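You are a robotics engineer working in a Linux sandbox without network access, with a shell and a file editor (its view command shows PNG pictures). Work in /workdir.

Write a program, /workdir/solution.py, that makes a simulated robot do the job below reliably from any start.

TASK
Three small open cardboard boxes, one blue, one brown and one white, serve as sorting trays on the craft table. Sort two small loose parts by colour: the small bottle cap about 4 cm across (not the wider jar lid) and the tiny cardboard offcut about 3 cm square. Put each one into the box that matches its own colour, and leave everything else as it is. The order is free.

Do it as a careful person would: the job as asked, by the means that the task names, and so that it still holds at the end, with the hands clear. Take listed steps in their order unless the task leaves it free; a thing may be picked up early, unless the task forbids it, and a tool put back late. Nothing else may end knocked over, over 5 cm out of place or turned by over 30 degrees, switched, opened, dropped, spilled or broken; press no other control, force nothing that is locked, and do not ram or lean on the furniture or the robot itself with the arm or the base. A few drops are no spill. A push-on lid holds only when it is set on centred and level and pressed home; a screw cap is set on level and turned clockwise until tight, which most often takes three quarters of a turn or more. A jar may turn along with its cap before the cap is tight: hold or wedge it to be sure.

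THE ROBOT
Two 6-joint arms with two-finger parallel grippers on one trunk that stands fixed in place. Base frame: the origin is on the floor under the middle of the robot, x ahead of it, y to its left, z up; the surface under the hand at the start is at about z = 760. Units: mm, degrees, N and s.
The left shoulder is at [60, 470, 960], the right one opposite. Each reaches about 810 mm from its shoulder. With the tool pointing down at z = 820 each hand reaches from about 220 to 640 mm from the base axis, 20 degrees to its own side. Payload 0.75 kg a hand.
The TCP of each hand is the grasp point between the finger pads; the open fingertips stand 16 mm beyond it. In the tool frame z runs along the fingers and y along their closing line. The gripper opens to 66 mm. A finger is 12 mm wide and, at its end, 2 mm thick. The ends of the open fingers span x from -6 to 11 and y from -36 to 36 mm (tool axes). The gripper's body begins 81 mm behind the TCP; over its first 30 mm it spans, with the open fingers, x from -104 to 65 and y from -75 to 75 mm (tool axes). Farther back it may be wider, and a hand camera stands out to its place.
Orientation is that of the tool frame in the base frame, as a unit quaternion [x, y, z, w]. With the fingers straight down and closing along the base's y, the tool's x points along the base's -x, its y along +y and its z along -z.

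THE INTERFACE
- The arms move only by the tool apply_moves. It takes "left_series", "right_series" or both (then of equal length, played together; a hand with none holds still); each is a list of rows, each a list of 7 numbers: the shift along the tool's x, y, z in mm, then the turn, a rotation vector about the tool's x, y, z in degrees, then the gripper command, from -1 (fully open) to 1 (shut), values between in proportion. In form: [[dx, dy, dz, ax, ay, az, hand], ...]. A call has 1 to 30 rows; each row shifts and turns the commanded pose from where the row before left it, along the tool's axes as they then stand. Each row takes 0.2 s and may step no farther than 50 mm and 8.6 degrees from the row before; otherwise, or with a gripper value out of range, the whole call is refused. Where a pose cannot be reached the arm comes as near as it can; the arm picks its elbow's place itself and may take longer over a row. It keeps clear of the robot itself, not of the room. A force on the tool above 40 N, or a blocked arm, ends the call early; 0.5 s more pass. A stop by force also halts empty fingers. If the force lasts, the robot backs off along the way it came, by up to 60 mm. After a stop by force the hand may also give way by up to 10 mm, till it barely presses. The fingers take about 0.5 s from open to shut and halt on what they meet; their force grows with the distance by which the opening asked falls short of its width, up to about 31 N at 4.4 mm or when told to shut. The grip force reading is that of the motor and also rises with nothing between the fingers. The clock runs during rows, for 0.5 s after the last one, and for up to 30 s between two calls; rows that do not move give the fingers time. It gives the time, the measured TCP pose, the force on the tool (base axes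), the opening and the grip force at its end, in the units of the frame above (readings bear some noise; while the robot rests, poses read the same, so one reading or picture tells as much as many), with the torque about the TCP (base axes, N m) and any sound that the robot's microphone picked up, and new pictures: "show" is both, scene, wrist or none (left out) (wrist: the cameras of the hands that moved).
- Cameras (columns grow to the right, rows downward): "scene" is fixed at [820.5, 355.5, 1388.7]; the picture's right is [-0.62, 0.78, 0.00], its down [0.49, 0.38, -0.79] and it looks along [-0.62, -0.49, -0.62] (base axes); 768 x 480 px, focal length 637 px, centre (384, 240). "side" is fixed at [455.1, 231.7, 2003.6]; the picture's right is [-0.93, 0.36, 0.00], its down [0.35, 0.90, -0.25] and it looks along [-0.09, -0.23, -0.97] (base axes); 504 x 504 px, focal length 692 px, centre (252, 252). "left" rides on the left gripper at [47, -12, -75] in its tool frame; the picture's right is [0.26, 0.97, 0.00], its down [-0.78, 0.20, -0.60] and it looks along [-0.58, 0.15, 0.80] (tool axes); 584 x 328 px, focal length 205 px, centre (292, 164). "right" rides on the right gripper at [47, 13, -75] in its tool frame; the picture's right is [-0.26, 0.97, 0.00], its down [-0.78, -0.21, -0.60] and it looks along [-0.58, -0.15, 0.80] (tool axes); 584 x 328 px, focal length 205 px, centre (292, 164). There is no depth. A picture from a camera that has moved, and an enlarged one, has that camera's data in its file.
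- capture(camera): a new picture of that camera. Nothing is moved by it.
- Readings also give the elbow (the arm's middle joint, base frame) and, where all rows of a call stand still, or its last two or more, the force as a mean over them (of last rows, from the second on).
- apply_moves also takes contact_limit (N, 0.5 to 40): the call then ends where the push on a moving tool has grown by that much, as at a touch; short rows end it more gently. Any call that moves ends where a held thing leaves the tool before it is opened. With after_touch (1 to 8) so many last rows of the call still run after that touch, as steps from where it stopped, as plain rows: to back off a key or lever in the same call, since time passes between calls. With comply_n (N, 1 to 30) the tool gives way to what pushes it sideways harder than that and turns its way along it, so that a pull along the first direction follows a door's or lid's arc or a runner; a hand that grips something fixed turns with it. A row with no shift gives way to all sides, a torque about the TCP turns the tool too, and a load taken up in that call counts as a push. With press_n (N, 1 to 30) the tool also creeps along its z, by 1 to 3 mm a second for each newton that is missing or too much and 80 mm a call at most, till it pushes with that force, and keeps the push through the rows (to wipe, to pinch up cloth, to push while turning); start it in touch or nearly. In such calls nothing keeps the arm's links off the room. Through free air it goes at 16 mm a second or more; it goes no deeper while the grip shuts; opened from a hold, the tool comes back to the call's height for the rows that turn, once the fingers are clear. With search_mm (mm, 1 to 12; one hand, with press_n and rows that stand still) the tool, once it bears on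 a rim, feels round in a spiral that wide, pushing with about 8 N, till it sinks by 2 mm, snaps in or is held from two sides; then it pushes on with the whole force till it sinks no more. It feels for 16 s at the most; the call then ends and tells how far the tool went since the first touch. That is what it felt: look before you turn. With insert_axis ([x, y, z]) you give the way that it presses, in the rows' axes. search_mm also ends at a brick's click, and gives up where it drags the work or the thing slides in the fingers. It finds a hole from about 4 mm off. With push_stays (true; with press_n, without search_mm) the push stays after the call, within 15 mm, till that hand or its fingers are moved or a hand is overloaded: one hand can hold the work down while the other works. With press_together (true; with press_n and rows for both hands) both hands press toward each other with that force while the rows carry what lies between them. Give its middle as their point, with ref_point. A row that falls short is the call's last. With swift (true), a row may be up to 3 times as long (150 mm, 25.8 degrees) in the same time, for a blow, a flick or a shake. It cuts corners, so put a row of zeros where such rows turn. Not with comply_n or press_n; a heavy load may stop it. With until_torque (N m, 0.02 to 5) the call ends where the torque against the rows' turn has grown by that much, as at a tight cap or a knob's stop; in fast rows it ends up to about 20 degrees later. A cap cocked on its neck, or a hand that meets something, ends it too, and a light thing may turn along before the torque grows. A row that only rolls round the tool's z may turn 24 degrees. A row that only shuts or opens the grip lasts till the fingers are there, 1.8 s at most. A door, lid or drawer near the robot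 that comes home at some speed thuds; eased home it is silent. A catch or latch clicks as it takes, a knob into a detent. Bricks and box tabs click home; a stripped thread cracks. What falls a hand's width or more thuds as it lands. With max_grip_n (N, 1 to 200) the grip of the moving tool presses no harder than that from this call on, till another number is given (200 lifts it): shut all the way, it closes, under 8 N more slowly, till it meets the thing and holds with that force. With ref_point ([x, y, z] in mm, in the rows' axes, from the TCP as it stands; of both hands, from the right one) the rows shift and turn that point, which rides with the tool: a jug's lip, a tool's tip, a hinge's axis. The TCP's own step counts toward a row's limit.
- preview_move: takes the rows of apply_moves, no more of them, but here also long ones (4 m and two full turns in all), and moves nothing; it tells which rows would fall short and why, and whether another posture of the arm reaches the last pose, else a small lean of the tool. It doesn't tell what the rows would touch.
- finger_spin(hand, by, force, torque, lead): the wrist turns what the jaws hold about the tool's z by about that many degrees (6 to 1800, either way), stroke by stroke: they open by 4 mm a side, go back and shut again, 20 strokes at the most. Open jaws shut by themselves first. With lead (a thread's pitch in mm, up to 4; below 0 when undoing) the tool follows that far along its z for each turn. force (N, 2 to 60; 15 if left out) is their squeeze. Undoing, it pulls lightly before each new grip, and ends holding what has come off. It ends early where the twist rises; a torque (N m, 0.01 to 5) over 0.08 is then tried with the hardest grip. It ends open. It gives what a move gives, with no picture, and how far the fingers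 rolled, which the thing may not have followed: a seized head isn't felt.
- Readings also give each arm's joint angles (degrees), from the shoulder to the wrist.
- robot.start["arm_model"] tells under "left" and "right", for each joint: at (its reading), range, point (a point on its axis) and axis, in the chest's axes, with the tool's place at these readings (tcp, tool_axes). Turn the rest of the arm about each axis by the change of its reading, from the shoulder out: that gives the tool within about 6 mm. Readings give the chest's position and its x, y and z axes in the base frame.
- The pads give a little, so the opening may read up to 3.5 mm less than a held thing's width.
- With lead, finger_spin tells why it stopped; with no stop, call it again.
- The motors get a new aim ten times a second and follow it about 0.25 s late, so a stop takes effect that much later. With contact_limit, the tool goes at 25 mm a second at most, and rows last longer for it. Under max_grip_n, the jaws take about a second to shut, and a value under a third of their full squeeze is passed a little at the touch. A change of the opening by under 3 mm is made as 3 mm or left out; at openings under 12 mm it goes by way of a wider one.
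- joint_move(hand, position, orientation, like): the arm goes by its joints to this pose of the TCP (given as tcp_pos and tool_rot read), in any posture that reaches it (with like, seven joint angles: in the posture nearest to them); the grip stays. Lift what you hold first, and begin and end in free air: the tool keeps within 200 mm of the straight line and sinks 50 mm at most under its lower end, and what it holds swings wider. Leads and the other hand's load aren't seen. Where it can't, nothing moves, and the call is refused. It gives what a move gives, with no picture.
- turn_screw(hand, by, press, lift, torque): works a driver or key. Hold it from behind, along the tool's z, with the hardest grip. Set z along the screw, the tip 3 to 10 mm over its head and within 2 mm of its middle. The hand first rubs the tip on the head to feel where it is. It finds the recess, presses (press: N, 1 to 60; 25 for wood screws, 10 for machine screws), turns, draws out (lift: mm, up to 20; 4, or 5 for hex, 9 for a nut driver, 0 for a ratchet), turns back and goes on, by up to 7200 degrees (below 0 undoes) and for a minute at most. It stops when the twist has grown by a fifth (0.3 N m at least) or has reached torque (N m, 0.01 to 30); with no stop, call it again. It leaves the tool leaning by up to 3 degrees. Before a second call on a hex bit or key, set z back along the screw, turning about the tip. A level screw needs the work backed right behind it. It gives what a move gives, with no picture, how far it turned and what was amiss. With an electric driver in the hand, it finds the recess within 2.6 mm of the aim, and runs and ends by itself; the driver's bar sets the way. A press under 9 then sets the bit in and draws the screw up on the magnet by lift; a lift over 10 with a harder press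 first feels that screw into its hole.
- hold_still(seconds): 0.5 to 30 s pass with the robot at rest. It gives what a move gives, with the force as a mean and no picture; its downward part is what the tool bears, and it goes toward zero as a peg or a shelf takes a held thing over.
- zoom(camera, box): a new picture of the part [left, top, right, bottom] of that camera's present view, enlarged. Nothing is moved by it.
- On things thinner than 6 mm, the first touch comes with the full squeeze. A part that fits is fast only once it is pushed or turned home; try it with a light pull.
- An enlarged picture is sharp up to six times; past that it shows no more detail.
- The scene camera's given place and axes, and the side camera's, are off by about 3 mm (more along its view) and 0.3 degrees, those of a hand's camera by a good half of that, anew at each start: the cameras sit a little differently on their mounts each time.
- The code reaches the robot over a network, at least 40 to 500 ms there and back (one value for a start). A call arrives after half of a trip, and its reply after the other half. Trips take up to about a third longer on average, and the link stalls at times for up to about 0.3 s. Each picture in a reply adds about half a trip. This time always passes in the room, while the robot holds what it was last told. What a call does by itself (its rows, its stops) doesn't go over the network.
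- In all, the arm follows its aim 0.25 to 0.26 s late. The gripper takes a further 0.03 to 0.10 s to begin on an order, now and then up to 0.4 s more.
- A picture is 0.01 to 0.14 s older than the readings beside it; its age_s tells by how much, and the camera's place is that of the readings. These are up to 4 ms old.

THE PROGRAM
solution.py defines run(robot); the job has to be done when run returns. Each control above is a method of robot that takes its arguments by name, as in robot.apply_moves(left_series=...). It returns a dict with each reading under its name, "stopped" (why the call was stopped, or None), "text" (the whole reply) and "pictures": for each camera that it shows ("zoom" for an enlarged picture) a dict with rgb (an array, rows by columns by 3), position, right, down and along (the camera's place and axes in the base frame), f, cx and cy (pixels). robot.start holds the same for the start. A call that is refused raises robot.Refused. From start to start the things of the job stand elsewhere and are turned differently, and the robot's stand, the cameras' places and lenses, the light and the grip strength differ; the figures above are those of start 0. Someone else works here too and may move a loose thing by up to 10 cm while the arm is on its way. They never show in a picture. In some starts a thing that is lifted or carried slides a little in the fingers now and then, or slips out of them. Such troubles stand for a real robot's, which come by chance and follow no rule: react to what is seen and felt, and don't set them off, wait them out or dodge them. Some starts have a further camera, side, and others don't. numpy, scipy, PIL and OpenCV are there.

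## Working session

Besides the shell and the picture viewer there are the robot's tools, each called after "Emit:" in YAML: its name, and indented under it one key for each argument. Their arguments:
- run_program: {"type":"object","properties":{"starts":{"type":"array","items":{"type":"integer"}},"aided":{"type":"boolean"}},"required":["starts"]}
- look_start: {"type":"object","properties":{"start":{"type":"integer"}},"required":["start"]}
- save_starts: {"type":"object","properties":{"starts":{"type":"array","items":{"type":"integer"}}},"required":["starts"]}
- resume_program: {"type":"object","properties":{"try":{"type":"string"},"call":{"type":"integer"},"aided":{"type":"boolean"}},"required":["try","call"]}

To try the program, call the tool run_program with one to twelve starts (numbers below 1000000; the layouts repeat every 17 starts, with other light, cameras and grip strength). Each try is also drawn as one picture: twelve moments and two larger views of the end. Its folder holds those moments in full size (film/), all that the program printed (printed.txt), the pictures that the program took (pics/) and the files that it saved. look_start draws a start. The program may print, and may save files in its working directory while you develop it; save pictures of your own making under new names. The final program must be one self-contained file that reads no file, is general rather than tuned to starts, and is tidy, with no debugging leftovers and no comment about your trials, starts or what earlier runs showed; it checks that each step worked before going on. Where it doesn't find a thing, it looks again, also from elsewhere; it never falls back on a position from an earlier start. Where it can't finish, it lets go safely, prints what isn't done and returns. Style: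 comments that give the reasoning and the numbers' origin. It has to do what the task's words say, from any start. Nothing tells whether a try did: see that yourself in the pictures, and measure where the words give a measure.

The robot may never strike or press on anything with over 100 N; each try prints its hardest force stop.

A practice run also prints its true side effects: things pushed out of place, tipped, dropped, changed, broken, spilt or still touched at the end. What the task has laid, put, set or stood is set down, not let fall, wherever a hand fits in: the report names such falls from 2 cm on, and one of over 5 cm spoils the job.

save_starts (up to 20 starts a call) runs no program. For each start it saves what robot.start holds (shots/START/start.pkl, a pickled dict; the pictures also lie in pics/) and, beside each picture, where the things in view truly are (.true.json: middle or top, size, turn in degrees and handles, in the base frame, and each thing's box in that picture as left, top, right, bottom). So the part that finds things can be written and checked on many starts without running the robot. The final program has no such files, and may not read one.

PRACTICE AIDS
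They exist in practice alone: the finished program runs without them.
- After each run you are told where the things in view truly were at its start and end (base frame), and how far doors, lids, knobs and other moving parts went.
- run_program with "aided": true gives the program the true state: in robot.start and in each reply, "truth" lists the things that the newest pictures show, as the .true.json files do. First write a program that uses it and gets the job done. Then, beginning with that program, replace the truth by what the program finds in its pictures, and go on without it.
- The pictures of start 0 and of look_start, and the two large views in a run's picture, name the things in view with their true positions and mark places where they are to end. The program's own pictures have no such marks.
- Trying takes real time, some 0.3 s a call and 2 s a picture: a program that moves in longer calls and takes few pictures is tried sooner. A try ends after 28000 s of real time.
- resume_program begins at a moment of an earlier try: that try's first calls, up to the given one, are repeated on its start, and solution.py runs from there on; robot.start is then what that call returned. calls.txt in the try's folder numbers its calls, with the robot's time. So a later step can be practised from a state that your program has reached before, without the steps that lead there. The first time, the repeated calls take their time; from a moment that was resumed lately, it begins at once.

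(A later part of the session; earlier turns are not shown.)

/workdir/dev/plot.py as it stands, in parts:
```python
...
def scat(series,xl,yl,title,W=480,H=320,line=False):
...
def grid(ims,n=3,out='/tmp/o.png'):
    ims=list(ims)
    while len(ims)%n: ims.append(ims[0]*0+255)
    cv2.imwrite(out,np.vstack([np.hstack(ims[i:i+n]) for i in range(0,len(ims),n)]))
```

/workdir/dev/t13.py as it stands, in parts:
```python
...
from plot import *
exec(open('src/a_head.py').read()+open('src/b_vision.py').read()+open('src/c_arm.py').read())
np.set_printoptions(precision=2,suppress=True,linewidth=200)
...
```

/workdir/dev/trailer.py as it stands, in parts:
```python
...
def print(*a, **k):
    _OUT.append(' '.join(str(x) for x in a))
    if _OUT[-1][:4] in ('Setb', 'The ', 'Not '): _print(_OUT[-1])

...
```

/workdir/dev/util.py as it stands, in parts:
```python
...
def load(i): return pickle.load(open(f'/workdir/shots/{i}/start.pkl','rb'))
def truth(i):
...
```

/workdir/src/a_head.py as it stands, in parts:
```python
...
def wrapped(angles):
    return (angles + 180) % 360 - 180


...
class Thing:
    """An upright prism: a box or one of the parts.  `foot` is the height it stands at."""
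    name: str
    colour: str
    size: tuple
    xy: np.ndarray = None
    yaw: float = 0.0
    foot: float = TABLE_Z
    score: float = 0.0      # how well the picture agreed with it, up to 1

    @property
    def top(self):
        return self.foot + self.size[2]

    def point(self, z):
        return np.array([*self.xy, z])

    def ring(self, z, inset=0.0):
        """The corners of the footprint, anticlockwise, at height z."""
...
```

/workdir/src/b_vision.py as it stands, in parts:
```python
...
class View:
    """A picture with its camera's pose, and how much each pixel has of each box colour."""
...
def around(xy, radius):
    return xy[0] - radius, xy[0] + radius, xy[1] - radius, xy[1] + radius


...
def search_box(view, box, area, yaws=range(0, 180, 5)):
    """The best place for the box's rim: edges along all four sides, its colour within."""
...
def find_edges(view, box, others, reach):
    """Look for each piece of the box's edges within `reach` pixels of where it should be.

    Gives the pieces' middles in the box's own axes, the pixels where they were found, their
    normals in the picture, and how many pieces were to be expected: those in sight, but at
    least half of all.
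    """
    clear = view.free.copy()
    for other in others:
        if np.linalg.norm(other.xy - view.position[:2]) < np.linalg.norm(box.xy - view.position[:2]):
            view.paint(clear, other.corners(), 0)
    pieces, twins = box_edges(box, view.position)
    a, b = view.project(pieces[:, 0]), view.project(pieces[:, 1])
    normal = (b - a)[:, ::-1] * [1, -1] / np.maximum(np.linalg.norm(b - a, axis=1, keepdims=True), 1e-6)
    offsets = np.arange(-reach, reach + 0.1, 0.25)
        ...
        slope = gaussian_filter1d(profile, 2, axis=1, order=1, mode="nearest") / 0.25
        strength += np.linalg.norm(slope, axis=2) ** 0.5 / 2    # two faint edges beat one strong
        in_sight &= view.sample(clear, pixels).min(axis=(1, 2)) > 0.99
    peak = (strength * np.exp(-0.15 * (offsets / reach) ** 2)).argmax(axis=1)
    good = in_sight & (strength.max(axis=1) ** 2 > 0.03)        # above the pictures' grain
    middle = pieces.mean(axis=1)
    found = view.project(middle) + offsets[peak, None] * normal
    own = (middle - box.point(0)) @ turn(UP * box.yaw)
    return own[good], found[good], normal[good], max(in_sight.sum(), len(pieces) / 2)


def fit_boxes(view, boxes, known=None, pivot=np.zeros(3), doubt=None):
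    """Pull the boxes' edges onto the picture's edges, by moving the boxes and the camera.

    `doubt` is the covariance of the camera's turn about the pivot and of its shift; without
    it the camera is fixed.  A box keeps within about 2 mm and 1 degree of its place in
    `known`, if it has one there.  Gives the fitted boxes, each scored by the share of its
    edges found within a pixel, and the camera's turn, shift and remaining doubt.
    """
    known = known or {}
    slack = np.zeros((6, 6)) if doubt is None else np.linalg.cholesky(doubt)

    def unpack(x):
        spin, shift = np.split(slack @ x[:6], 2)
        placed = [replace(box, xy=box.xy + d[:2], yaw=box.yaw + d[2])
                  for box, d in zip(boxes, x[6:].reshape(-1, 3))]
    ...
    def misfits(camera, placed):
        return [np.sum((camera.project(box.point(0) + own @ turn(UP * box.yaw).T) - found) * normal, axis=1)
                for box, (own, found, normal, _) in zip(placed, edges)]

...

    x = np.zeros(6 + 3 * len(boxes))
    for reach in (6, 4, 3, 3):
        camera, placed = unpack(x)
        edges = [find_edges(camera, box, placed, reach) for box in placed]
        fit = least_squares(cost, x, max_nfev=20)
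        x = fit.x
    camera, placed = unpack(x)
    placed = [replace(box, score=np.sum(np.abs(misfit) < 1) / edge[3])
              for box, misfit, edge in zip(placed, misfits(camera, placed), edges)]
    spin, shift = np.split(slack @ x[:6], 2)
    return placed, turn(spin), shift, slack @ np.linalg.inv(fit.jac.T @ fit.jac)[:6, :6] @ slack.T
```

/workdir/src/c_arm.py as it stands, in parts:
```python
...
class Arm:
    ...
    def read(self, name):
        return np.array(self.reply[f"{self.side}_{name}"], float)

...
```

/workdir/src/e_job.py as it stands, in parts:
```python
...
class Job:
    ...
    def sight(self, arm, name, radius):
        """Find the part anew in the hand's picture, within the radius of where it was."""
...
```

View /tmp/o.png

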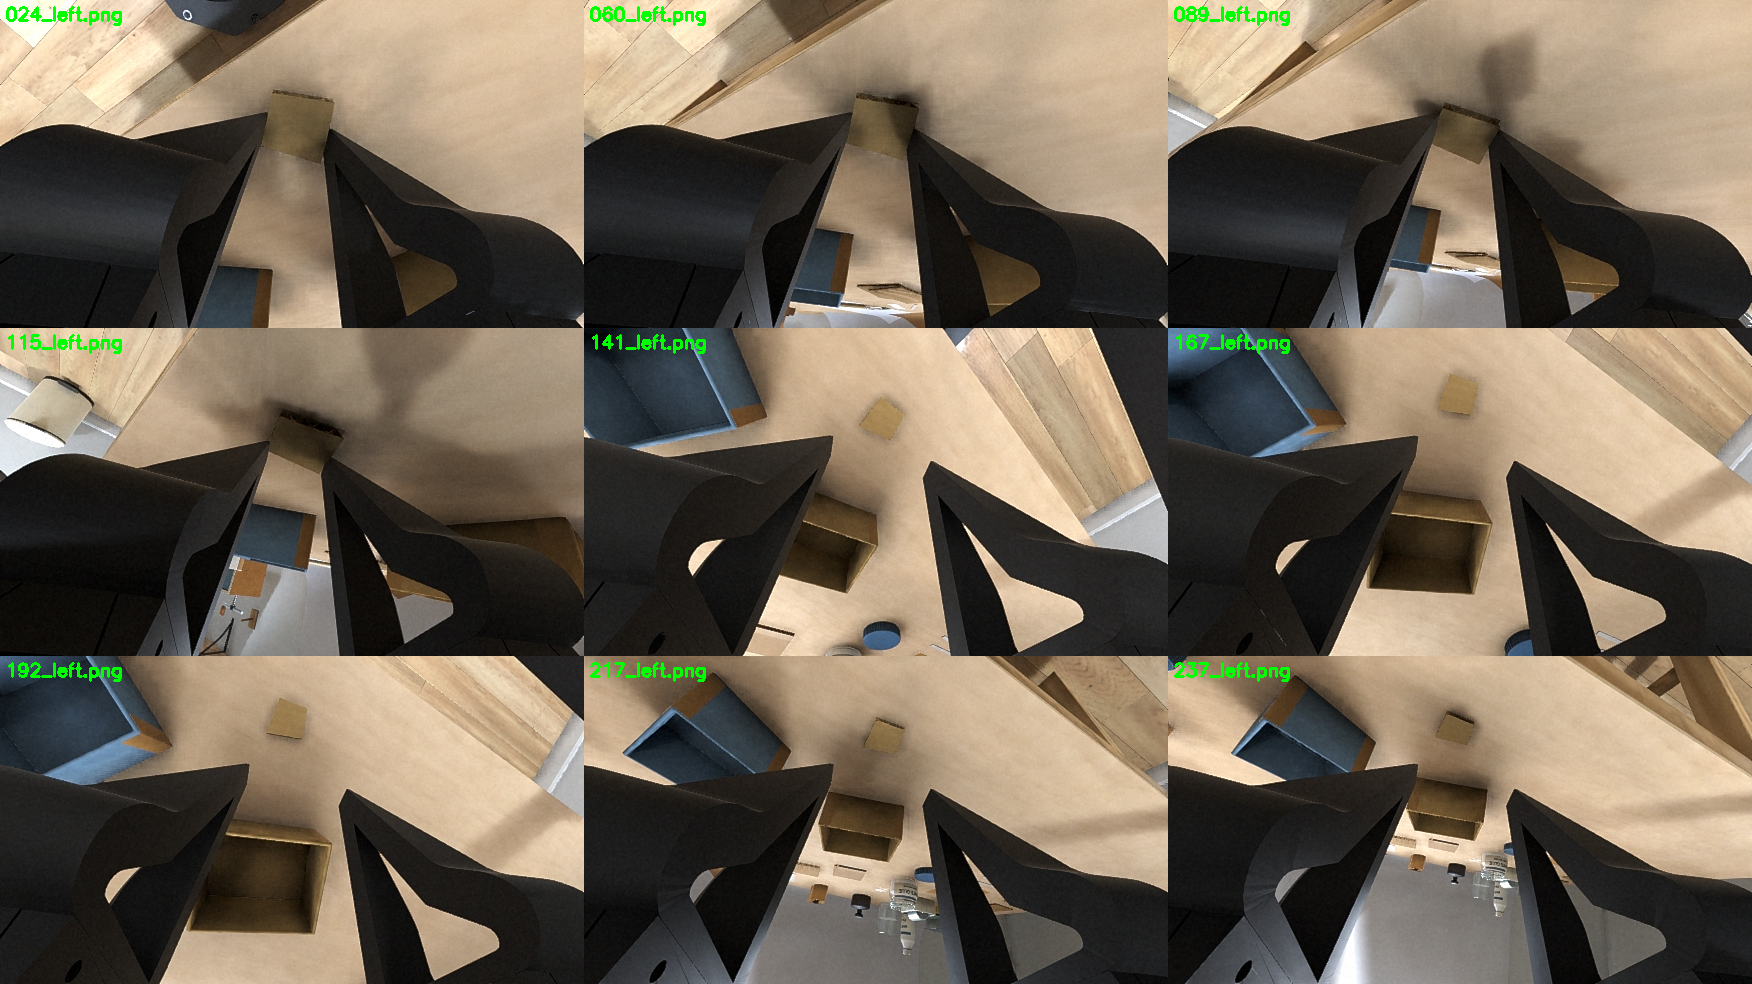

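```bash
cd /workdir && grep -B16 "^The trial -30 0" runs/010_start16/dev.txt | cut -c1-190; grep -B22 "^The trial 20 1" runs/010_start4/dev.txt | cut -c1-190; python3 - <<'EOF'
import sys; sys.path.insert(0,'dev')
from util import *
S={'l':np.array([60,470]),'r':np.array([60,-470])}
for i in range(17):
    t=truth(i); o=''
    for n in ('cap','blue cardboard box','cardboard offcut','brown cardboard box'):
        c=np.array(t[n]['centre'][:2]); o+=f" | {c} {t[n]['yaw']:5.0f} L{np.linalg.norm(c-S['l']):.0f} R{np.linalg.norm(c-S['r']):.0f}"
    print(i,o)
print(load(0)['arm_model']['left'])
EOF
```

```text
  mv#79 l [300.3  96.6 785. ][-51. -30.   0.] err [-1.1 -0.7  1.7][ 0.7 -0.4 -0.5] lead [ 0.2  0.8 -0.6 -0.1  0.2  0.6] F [-7.4  8.7  5.5] w45.9
  mv#80 l [300.3  96.6 785. ][-51. -30.   0.] err [ 1.2 -1.6  0.8][-0.8 -0.3  0.4] lead [ 0.2  0.6 -0.2 -0.5  0.3  0.4] F [-5.3 10.8  4.5] w45.9
  mv#81 l [300.3  96.6 785. ][-51. -30.   0.] err [-0.2  0.6 -0.6][-0.2  0.2  0.1] lead [ 0.1 -1.5  0.3  0.3  0.2 -0.6] F [  6.5 -13.   -8.1] w45.9
LOOK#82 [-1.8  0.4  4. ] [-3.1 -4.7  0. ] sd[0.6 0.6 0.8] ['box/bl [417.1 -46.9] 142.7 s0.72'] 1.2s
search_table view off/br [304.2  82. ] 36.0 s0.77 0.2s
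  mv#83 l [301.7  94.7 778.4][-50.9 -29.9  -0.6] err [-0.9 -1.   1.5][ 0.3 -0.  -0.2] lead [ 0.1  0.7 -0.3  0.3 -0.4  0.2] F [-4.7 10.5  5.8] w45.9
  mv#84 l [302.3  89.9 773.9][-50.5 -30.   -0.8] err [-0.5 -1.5  0. ][0. 0. 0.] lead [ 0.1  0.5 -0.1 -0.1 -0.4  0.4] F [-4.4  9.5  6.6] w45.9
  mv#85 l [302.8  85.8 769.5][-50.5 -30.   -0.8] err [-0.2 -2.9  2.5][-0.3 -0.7 -0.4] lead [-0.1  0.7 -0.3  3.5  0.3 -3.7] F [-3.8  9.4  7.3] w45.9
  mv#86 l [303.5  81.8 768.4][-50.8 -30.6  -1.2] err [-0.7 -0.2 -0.6][ 0.1  0.1 -0.1] lead [-0.1  0.6 -0.3  0.6 -0.3 -0.4] F [-4.8 10.4  6.6] w45.9
  mv#87 l [303.6  80.9 765.3][-50.7 -30.5  -1.2] err [ 0.6 -1.7  0.9][-0.1 -0.5  0.2] lead [ 0.1  0.6 -0.3 -3.2  0.1  3.2] F [-5.6  9.4  7.4] w45.9
  mv#88 l [305.   78.5 763.8][-50.9 -31.   -1.1] err [ 0.6 -1.   0.2][0. 0. 0.] lead [ 0.1  0.5 -0.   1.1 -0.4 -1. ] F [-5.3  9.1  7.7] w45.9
  mv#89 l [306.4  76.8 761.5][-50.9 -31.   -1.1] err [ 0.1 -2.   1.4][-0.1 -0.6 -0.1] lead [ 0.2  0.5 -0.3 -1.7  0.2  1.7] F [-6.   8.8  6.8] w45.9
  mv#90 l [307.3  74.  760.3][-51.  -31.6  -1.2] err [ 0.4 -1.6  2. ][ 0.1 -0.4 -0.1] lead [ 0.2  0.7 -0.3 -1.7 -0.   1.9] F [-7.  10.8 12.4] w45.9
  mv#91 l [308.4  71.6 759.9][-50.9 -32.   -1.2] err [-0.  -0.8  2.2][-0.  -0.3 -0.1] lead [ 0.2  1.  -0.4  0.4 -0.1 -0.4] F [-9.9 15.5 16.2] w45.9
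LOWER True [308.4  70.  761.9][-51.2 -32.6  -1.4] goal [304.2  82.  763. ][-51. -30.   0.]
SHUT 27.5 13.9 [308.5  68.3 762.6][-51.4 -33.1  -1.5]
The trial -30 0 touch True off goal [  4.2 -12.   -1.1] [-0.2 -2.6 -1.4] shut moved [ 0.1 -1.7  0.6] [-0.2 -0.5 -0.1] w 27.5 [([302.0, 78.0, 762.0], -139.0, 0)] [([303.0, 70.0, 762.0], -145.
The lift [np.float64(0.0), np.float64(0.0), np.float64(-0.0), np.float64(0.1), np.float64(-0.0), np.float64(0.1), np.float64(0.2), np.float64(0.3), np.float64(0.4)]
SHUT 0.0 3.3 [336.  133.3 764.7][ 29.4 -29.8  -0.7]
The trial -30 1 touch True off goal [-0.6 -1.6  0.4] [-1.   0.1 -0.6] shut moved [ 0.1 -0.3  0.9] [0. 0. 0.] w 0.0 [([332.0, 140.0, 762.0], -58.0, 0)] [([350.0, 150.0, 762.0], -64.0, 0)]
OPEN 46 45.8
  mv#224 l [285.4 106.5 865. ][ 29.4 -29.8  -0.7] err [ 0.7  3.2 -3.5][-0.3  0.1  0.6] lead [-0.5 -1.6 -0.8 -0.1  0.6 -0. ] F [ 0.6  1.3 -9. ] w45.8
  mv#225 l [368.2 151.3 865. ][27. 20.  0.] err [-1.1 -0.2 -2.7][-0.3  0.4 -0.2] lead [ 0.1  0.3 -0.6  0.1  0.5 -0.4] F [-13.   10.4  -0.4] w45.8
LOOK#226 [-0.5  2.   0.7] [5.6 3.8 0. ] sd[0.5 0.8 0.7] [] 1.2s
search_table view off/br [353.5 154.2] 24.0 s0.79 0.2s
OPEN 46 45.8
  mv#228 l [361.1 157.7 785. ][24. 20.  0.] err [-1.6 -0.6 -1.4][-0.   0.6  0.1] lead [ 0.1  0.2  0.4  0.2 -0.4 -0.1] F [ 4.  -2.9  4.8] w45.8
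LOOK#229 [-0.5  2.   0.7] [5.6 3.8 0. ] sd[0.5 0.8 0.7] [] 1.2s
search_table view off/br [352.2 153. ] 21.0 s0.82 0.1s
  mv#230 l [357.5 155.3 777.6][24.  20.6  0.1] err [-2.2 -1.2 -2.4][0.3 0.7 0.3] lead [-0.1 -0.   0.6  0.3 -0.6 -0.1] F [0.6 1.2 4.4] w45.8
  mv#231 l [354.3 153.8 770. ][24.3 21.2  0.4] err [-1.7 -1.6 -1.2][ 0.1  0.5 -0.1] lead [-0.1  0.2  0.5  0.4 -0.2 -0. ] F [ 3.1 -1.4  5.4] w45.8
  mv#232 l [352.  152.2 766. ][24.5 21.7  0.3] err [-1.3 -0.9 -2.2][-0.1  0.5 -0. ] lead [-0.1  0.1  0.5  0.2 -0.2 -0.3] F [ 3.9 -2.   4.4] w45.8
  mv#233 l [350.1 151.2 761.3][24.3 22.2  0.2] err [-2.  -1.  -0.9][ 0.1  0.  -0.1] lead [ 0.2  0.5  0.1 -0.   0.2  0.3] F [ 4.7 -3.4  5.3] w45.8
  mv#234 l [347.5 150.1 757.9][24.4 22.2  0.1] err [-1.2 -0.3  0.2][0.1 0.6 0.1] lead [ 0.1  0.4  0.5  0.2 -0.7  0. ] F [1.5 0.7 8.9] w46.1
  mv#235 l [345.8 149.6 755.6][24.5 22.8  0.3] err [ 0.7 -0.1  2.5][ 0.1 -0.1 -0.1] lead [ 0.   0.8  0.5 -0.3 -0.4  0.3] F [ 4.9  0.2 13.9] w46.4
  mv#236 l [345.9 149.4 755.6][24.6 22.7  0.2] err [ 0.7 -0.   2.5][0. 0. 0.] lead [-0.   0.9  0.6 -0.4 -0.7  0.4] F [ 5.9  0.3 18.4] w46.7
LOWER True [346.7 149.4 758.1][24.6 22.7  0. ] goal [352.2 153.  762. ][24. 20.  0.]
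The lift [np.float64(0.1), np.float64(0.1), np.float64(0.1), np.float64(0.1), np.float64(0.2), np.float64(0.2), np.float64(0.2), np.float64(0.5)]
SHUT 27.4 13.0 [347.1 148.8 758.5][24.2 22.1 -0.5]
The trial 20 1 touch True off goal [-5.6 -3.6 -3.9] [0.6 2.7 0. ] shut moved [ 0.5 -0.7 -0.1] [-0.3 -0.3 -0.2] w 27.4 [([350.0, 150.0, 762.0], -64.0, 0)] [([350.0, 150.0, 762.0], -64.0, 0)]
0  | [ 370. -150.]   -90 L693 R446 | [543. -20.]   -86 L688 R660 | [401.   4.]    73 L577 R584 | [496. 107.]  -105 L567 R723
1  | [ 320. -100.]   -90 L626 R452 | [ 537. -152.]   103 L784 R573 | [424. -25.]   -99 L614 R575 | [433. 166.]   -88 L481 R737
2  | [320. -50.]   -90 L581 R494 | [481. -50.]   -69 L669 R595 | [295.  64.]   133 L469 R583 | [470. 157.]   157 L516 R749
3  | [ 320. -100.]   -90 L626 R452 | [457. -98.]   -67 L693 R544 | [344. 115.]    32 L455 R650 | [425. 101.]  -103 L519 R678
4  | [ 370. -150.]   -90 L693 R446 | [ 478. -104.]   -61 L710 R556 | [286. 120.]   -58 L417 R632 | [458.  73.]   111 L562 R673
5  | [320.   0.]   -90 L537 R537 | [417.  -9.]    48 L597 R583 | [249. 109.]    45 L407 R609 | [417. 159.]    94 L473 R723
6  | [ 370. -150.]   -90 L693 R446 | [409. -37.]   -45 L616 R556 | [344.  90.]   -95 L474 R628 | [452. 147.]   168 L508 R731
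7  | [370. -50.]   -90 L605 R522 | [468. -56.]  -128 L666 R581 | [341. 123.]   177 L447 R656 | [482. 103.]   147 L559 R712
8  | [ 420. -100.]   -90 L674 R516 | [520. -84.]   -77 L720 R600 | [325. 167.]    80 L403 R690 | [552.  54.]  -149 L644 R719
9  | [ 370. -150.]   -90 L693 R446 | [502. -97.]   163 L719 R578 | [415. 129.]     6 L492 R696 | [433.  54.]  -102 L559 R643
10  | [ 320. -100.]   -90 L626 R452 | [469. -85.]    72 L689 R562 | [290. 115.]    94 L423 R629 | [412.  53.]  -117 L546 R630
11  | [ 420. -100.]   -90 L674 R516 | [525. -72.]   130 L714 R612 | [365.  65.]    -8 L507 R616 | [495.  71.]   165 L590 R694
12  | [ 370. -100.]   -90 L649 R483 | [ 472. -108.]    -1 L710 R548 | [407.  24.]   -55 L565 R604 | [377. 122.]   136 L471 R672
13  | [ 370. -150.]   -90 L693 R446 | [436. -27.]    71 L623 R581 | [305. -45.]   -23 L570 R491 | [415. 126.]   137 L494 R694
14  | [ 420. -100.]   -90 L674 R516 | [520. -37.]    14 L685 R632 | [373. 104.]  -117 L482 R654 | [458.  96.]   -13 L546 R692
15  | [ 320. -100.]   -90 L626 R452 | [484. -71.]   -88 L687 R582 | [395.  10.]    91 L569 R585 | [461. 150.]   -67 L513 R738
16  | [ 370. -150.]   -90 L693 R446 | [415. -48.]   -37 L628 R551 | [282.  92.]  -133 L438 R604 | [464. 124.]   107 L532 R718
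{'at': [50.52, 10.51, 0.0, 70.22, 0.02, 99.8, 50.34], 'range': [[-175.0, 175.0], [-104.0, 70.0], [0.0, 0.0], [2.0, 178.0], [-175.0, 175.0], [-105.0, 126.0], [-175.0, 175.0]], 'point': [[60.0, 470.0, -48.0], [60.0, 470.0, 0.0], [60.0, 470.0, 0.0], [132.0, 382.6, 284.1], [257.5, 230.2, 316.3], [320.3, 154.0, 332.4], [319.7, 154.8, 227.7]], 'axis': [[0.0, 0.0, -1.0], [0.7718, 0.6358, 0.0], [0.0, 0.0, 0.0], [0.7718, 0.6358, 0.0], [-0.6275, 0.7617, -0.1611], [0.7719, 0.6358, -0.0003], [0.0061, -0.007, 1.0]], 'slides': [False, False, False, False, False, False, False], 'tcp': [319.1, 155.4, 132.7], 'tool_axes': [[-1.0, 0.0024, 0.0054], [0.0024, 1.0, 0.0069], [-0.0054, 0.007, -1.0]]}
```

```bash
cd /workdir && cat > dev/jumps.py <<'EOF'
import sys,pickle,numpy as np
for d in sys.argv[1:]:
    L=pickle.load(open(d+'/log.pkl','rb')); last={}; i=-1
    print(d)
    for n,k,r in L:
        if n=='view': continue
        i+=1
        for t in r.get('truth') or []:
            nm=t['name']
            if nm=='lid': nm='cap' if t['size'][0]<50 else 'jarlid'
            if not any(w in nm for w in ('cap','offcut','box')): continue
            c=np.array(t['centre'])
            if nm in last and np.linalg.norm(c-last[nm][0])>8 and ('box' in nm or (c[2]<775 and (last[nm][0][2]<770 or last[nm][0][2]>790))):
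                print('   call',last[nm][1],'->',i,nm,last[nm][0],'->',c,t['yaw'],t['tilt'],'L',r.get('left_tcp_pos'),'R',r.get('right_tcp_pos'),'t',r.get('time'))
            last[nm]=(c,i)
EOF
python3 dev/jumps.py runs/008_start{4,14,0,1,8} runs/009_start{0,14,4} runs/007*; grep -n "WATCH.*}, {" runs/009_start{4,1}/dev.txt | cut -c1-250; grep SURVEY runs/009_start4/dev.txt | cut -c1-250
```

```text
runs/008_start4
   call 9 -> 10 blue cardboard box [ 478. -104.  785.] -> [394. -57. 785.] -59.0 0 L [301.5, 371.3, 1069.3] R [373.4, -151.5, 835.4] t 25.0
runs/008_start14
   call 8 -> 9 blue cardboard box [520. -37. 785.] -> [530. -89. 785.] 14.0 0 L [299.9, 373.0, 1069.1] R [421.8, -101.7, 836.2] t 24.6
   call 20 -> 21 blue cardboard box [530. -89. 785.] -> [537. -96. 785.] 15.0 0 L [299.2, 373.5, 1070.1] R [530.0, -43.0, 802.3] t 52.7
   call 75 -> 76 cardboard offcut [455.  95. 791.] -> [454.  97. 770.] -15.0 7 L [454.8, 101.9, 789.1] R [299.8, -377.8, 1067.7] t 153.3
runs/008_start0
runs/008_start1
runs/008_start8
runs/009_start0
runs/009_start14
runs/009_start4
runs/007_start2
runs/007_start9
runs/009_start4/dev.txt:24:WATCH ({'brown', 'blue'}, {'blue'}) ['box/bl [ 496.  -127.5] 119.0 s0.59', 'box/br [462.8  74.1] 110.8 s0.75', 'box/wh [ 473.5 -299.2] 89.6 s0.96'] 2.2s
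runs/009_start1/dev.txt:267:WATCH ({'brown', 'white', 'blue'}, {'brown'}) ['box/bl [ 534.9 -146.7] 101.8 s0.79', 'box/br [441.8 181.8] 2.2 s0.63', 'box/wh [ 417.1 -245.6] 89.2 s1.00'] 1.9s
SURVEY ['box/bl [ 483.3 -102.8] 119.0 s0.88', 'box/br [462.8  74.3] 110.9 s0.88', 'cap/bl [ 374.  -149.2] 0.0 s0.75', 'off/br [290.  120.2] 30.0 s0.67'] 14.6s
SURVEY ['box/bl [ 483.3 -102.9] 119.0 s0.91', 'box/br [462.8  74.1] 110.8 s0.75', 'box/wh [ 473.5 -299.2] 89.6 s0.96', 'cap/bl [ 374.  -149.2] 0.0 s0.75', 'off/br [290.  120.2] 30.0 s0.68'] 7.0s
SURVEY ['box/bl [ 483.9 -101. ] 119.0 s0.92', 'box/br [462.8  74.1] 110.8 s0.75', 'box/wh [ 474.  -299.6] 89.5 s0.69', 'cap/bl [604.2 340. ] 0.0 s0.29', 'off/br [290.  120.2] 30.0 s0.69'] 7.7s
SURVEY ['box/bl [ 484.  -100.9] 119.0 s0.89', 'box/br [461.8  73.9] 110.7 s1.00', 'box/wh [ 474.  -299.6] 89.5 s0.69', 'cap/bl [604.2 340. ] 0.0 s0.29'] 7.4s
```

```bash
cd /workdir && python3 - <<'EOF'
p='src/b_vision.py'; s=open(p).read()
s=s.replace('''    Gives the pieces' middles in the box's own axes, the pixels where they were found, their
    normals in the picture, and how many pieces were to be expected: those in sight, but at
    least half of all.
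''','''    Gives the middles of the pieces that were found (in the box's own axes), their pixels and
    their normals in the picture; and, for all the pieces, whether they are in sight.
''')
s=s.replace("return own[good], found[good], normal[good], max(in_sight.sum(), len(pieces) / 2)","return own[good], found[good], normal[good], in_sight")
s=s.replace('''    placed = [replace(box, score=np.sum(np.abs(misfit) < 1) / edge[3])
              for box, misfit, edge in zip(placed, misfits(camera, placed), edges)]''',
'''    placed = [replace(box, score=np.sum(np.abs(misfit) < 1) / max(in_sight.sum(), len(in_sight) / 2),
                      in_sight=in_sight.mean())
              for box, misfit, (*_, in_sight) in zip(placed, misfits(camera, placed), edges)]''')
s=s.replace('''    `known`, if it has one there.  Gives the fitted boxes, each scored by the share of its
    edges found within a pixel, and the camera's turn, shift and remaining doubt.''','''    `known`, if it has one there.  Gives the fitted boxes, and the camera's turn, shift and
    remaining doubt.  A box's score is the share of its edges in sight (taken as at least half
    of all) that lie within a pixel.''')
open(p,'w').write(s)
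p='src/a_head.py'; s=open(p).read()
s=s.replace('''    score: float = 0.0      # how well the picture agreed with it, up to 1
''','''    score: float = 0.0      # how well the picture agreed with it, up to 1
    in_sight: float = 0.0   # the share of a box's edges that nothing hid in that picture
''')
open(p,'w').write(s)
EOF
cat > dev/t15.py <<'EOF'
import sys,pickle,numpy as np,cv2
cv2.setNumThreads(1)
exec(open('src/a_head.py').read()+open('src/b_vision.py').read())
rng=np.random.default_rng(0)
def one(d):
    L=pickle.load(open(d+'/log.pkl','rb')); boxes=None; out=[]; i=0; T={}
    for n,k,r in L[1:]:
        if n=='view': boxes=[Thing(**b) for b in k['boxes'].values()]; continue
        i+=1
        for t in r.get('truth') or []: T[t['name'].split()[0]+t['name'][-3:]]=t
        if n=='capture' and k['camera']=='scene' and boxes and min(r['left_tcp_pos'][2],r['right_tcp_pos'][2])<900 and i<130:
            if d.endswith('start3') and i>31: break
            v=View(r['pictures']['scene'])
            v.free*=cv2.dilate(v.robot.astype(np.uint8),np.ones((7,7)))==0
            f=fit_boxes(v,boxes)[0]
            for b,g in zip(boxes,f):
                s=search_box(v,b,around(b.xy,120)); s2=fit_boxes(v,[s])[0][0] if s.score>0.2 else s
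                out.append((d,i,b.colour,0,g.in_sight,g.score,np.linalg.norm(g.xy-b.xy),s.score,s2.score,np.linalg.norm(s2.xy-b.xy),abs(wrapped(2*(s2.yaw-b.yaw)))/2))
                if b.colour=='white': continue
                a=rng.uniform(0,6.3); m=replace(b,xy=b.xy+rng.uniform(30,100)*np.array([np.cos(a),np.sin(a)]))
                g=fit_boxes(v,[m])[0][0]
                out.append((d,i,b.colour,1,g.in_sight,g.score,np.linalg.norm(g.xy-m.xy),s.score,s2.score,np.linalg.norm(s2.xy-m.xy),abs(wrapped(2*(s2.yaw-b.yaw)))/2))
    return out
from multiprocessing import Pool
R=sum(Pool(2).map(one,sys.argv[1:]),[])
pickle.dump(R,open('/tmp/t15.pkl','wb'))
sys.path.insert(0,'dev'); from plot import *
A=np.array([r[3:] for r in R]); u=A[:,0]==0
grid([scat([(A[u,1],A[u,2]),(A[~u,1],A[~u,2])],(-.05,1.05),(-.05,1.05),'score at mapped place vs in_sight (red: displaced)',W=600,H=500),
      scat([(A[u&(A[:,6]+A[:,7]>12),2],A[u&(A[:,6]+A[:,7]>12),5]),(A[~u,2],A[~u,5])],(-.05,1.05),(-.05,1.05),'score elsewhere vs score at mapped place',W=600,H=500),
      scat([(A[u,3],A[u,2]),(A[~u,3],A[~u,2])],(-1,30),(-.05,1.05),'score vs shift of fit',W=600,H=500)])
for r in R:
    if r[3]==0 and r[4]>0.3 and r[5]<0.55: print(r[:3],np.round(r[4:],2))
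EOF
time python3 dev/t15.py runs/009_start{0,14,4,1,3}
```

```text
multiprocessing.pool.RemoteTraceback: 
"""
Traceback (most recent call last):
  File "/workdir/dev/t15.py", line 11, in one
    if n=='capture' and k['camera']=='scene' and boxes and min(r['left_tcp_pos'][2],r['right_tcp_pos'][2])<900 and i<130:
                                                               ~^^^^^^^^^^^^^^^^
KeyError: 'left_tcp_pos'
"""

The above exception was the direct cause of the following exception:

Traceback (most recent call last):
  File "/workdir/dev/t15.py", line 25, in <module>
    R=sum(Pool(2).map(one,sys.argv[1:]),[])
          ~~~~~~~~~~~^^^^^^^^^^^^^^^^^^
KeyError: 'left_tcp_pos'

real	0m0.808s
user	0m0.687s
sys	0m0.273s
```

View /tmp/o.png

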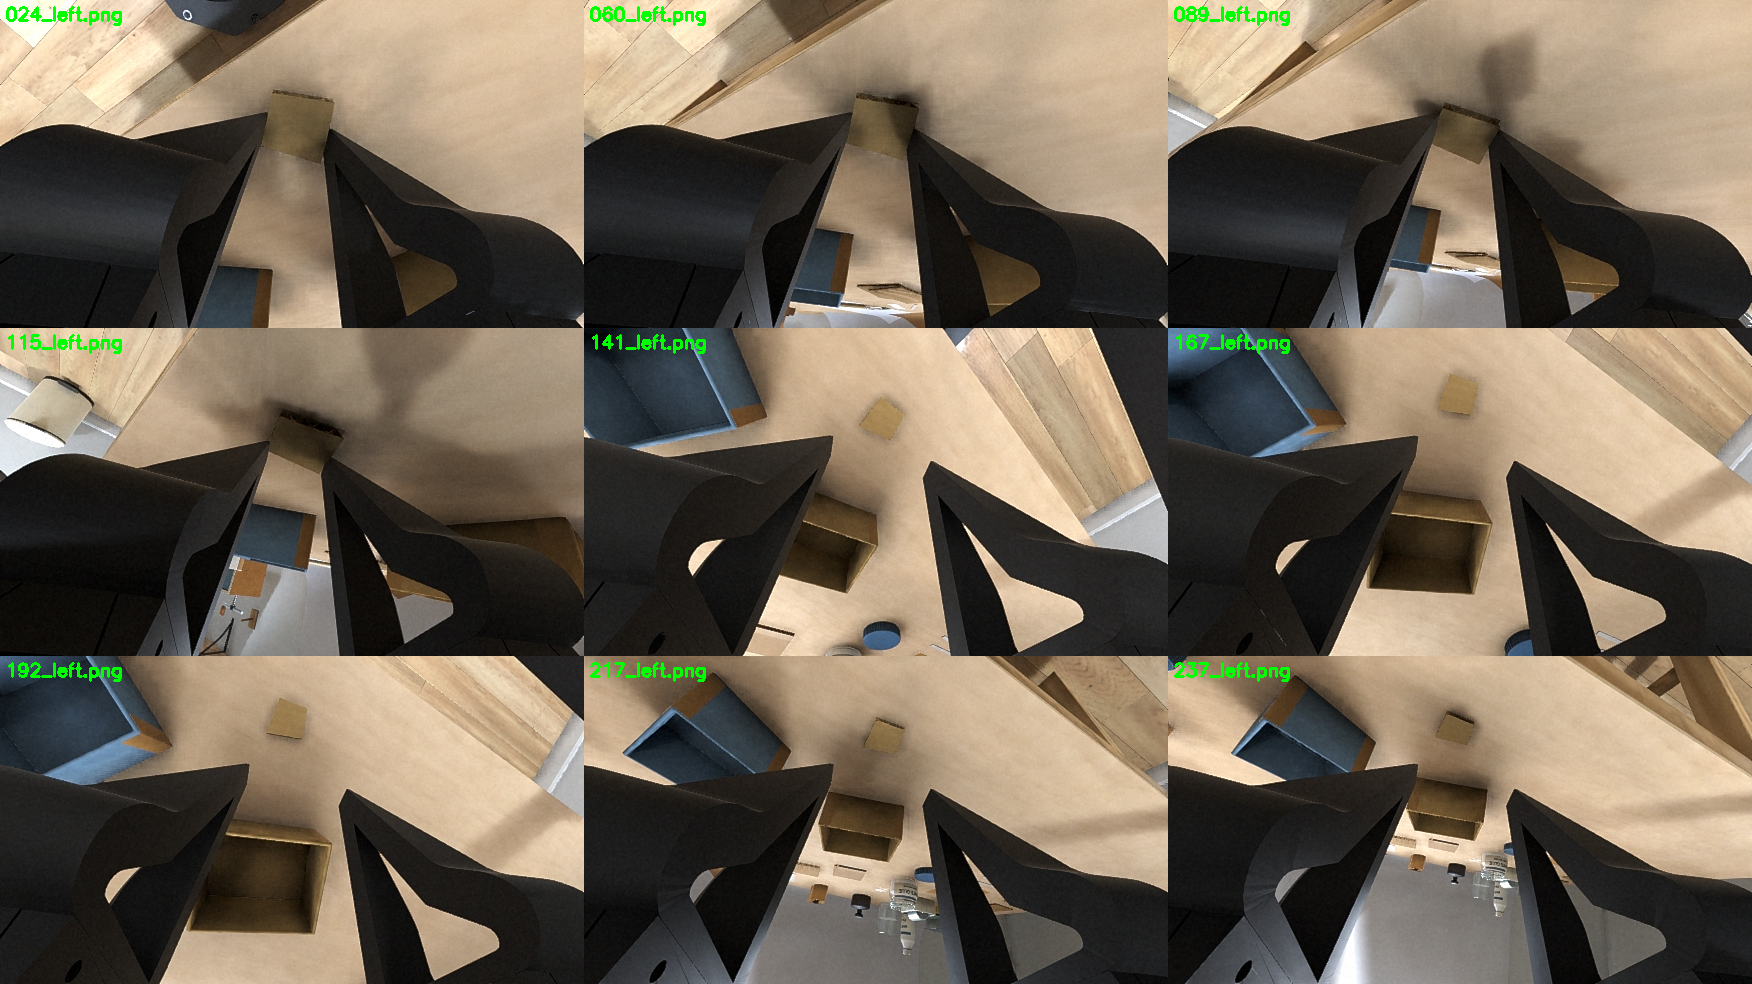

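```bash
cd /workdir && sed -i "s/        for t in r.get('truth') or \[\]: T.*/        if n=='apply_moves': T=r/; s/min(r\['left_tcp_pos'\]\[2\],r\['right_tcp_pos'\]\[2\])/min(T['left_tcp_pos'][2],T['right_tcp_pos'][2])/" dev/t15.py && rm /tmp/o.png; time python3 dev/t15.py runs/009_start{0,14,4,1,3}
```

```text
real	0m24.737s
user	0m44.336s
sys	0m0.578s
```

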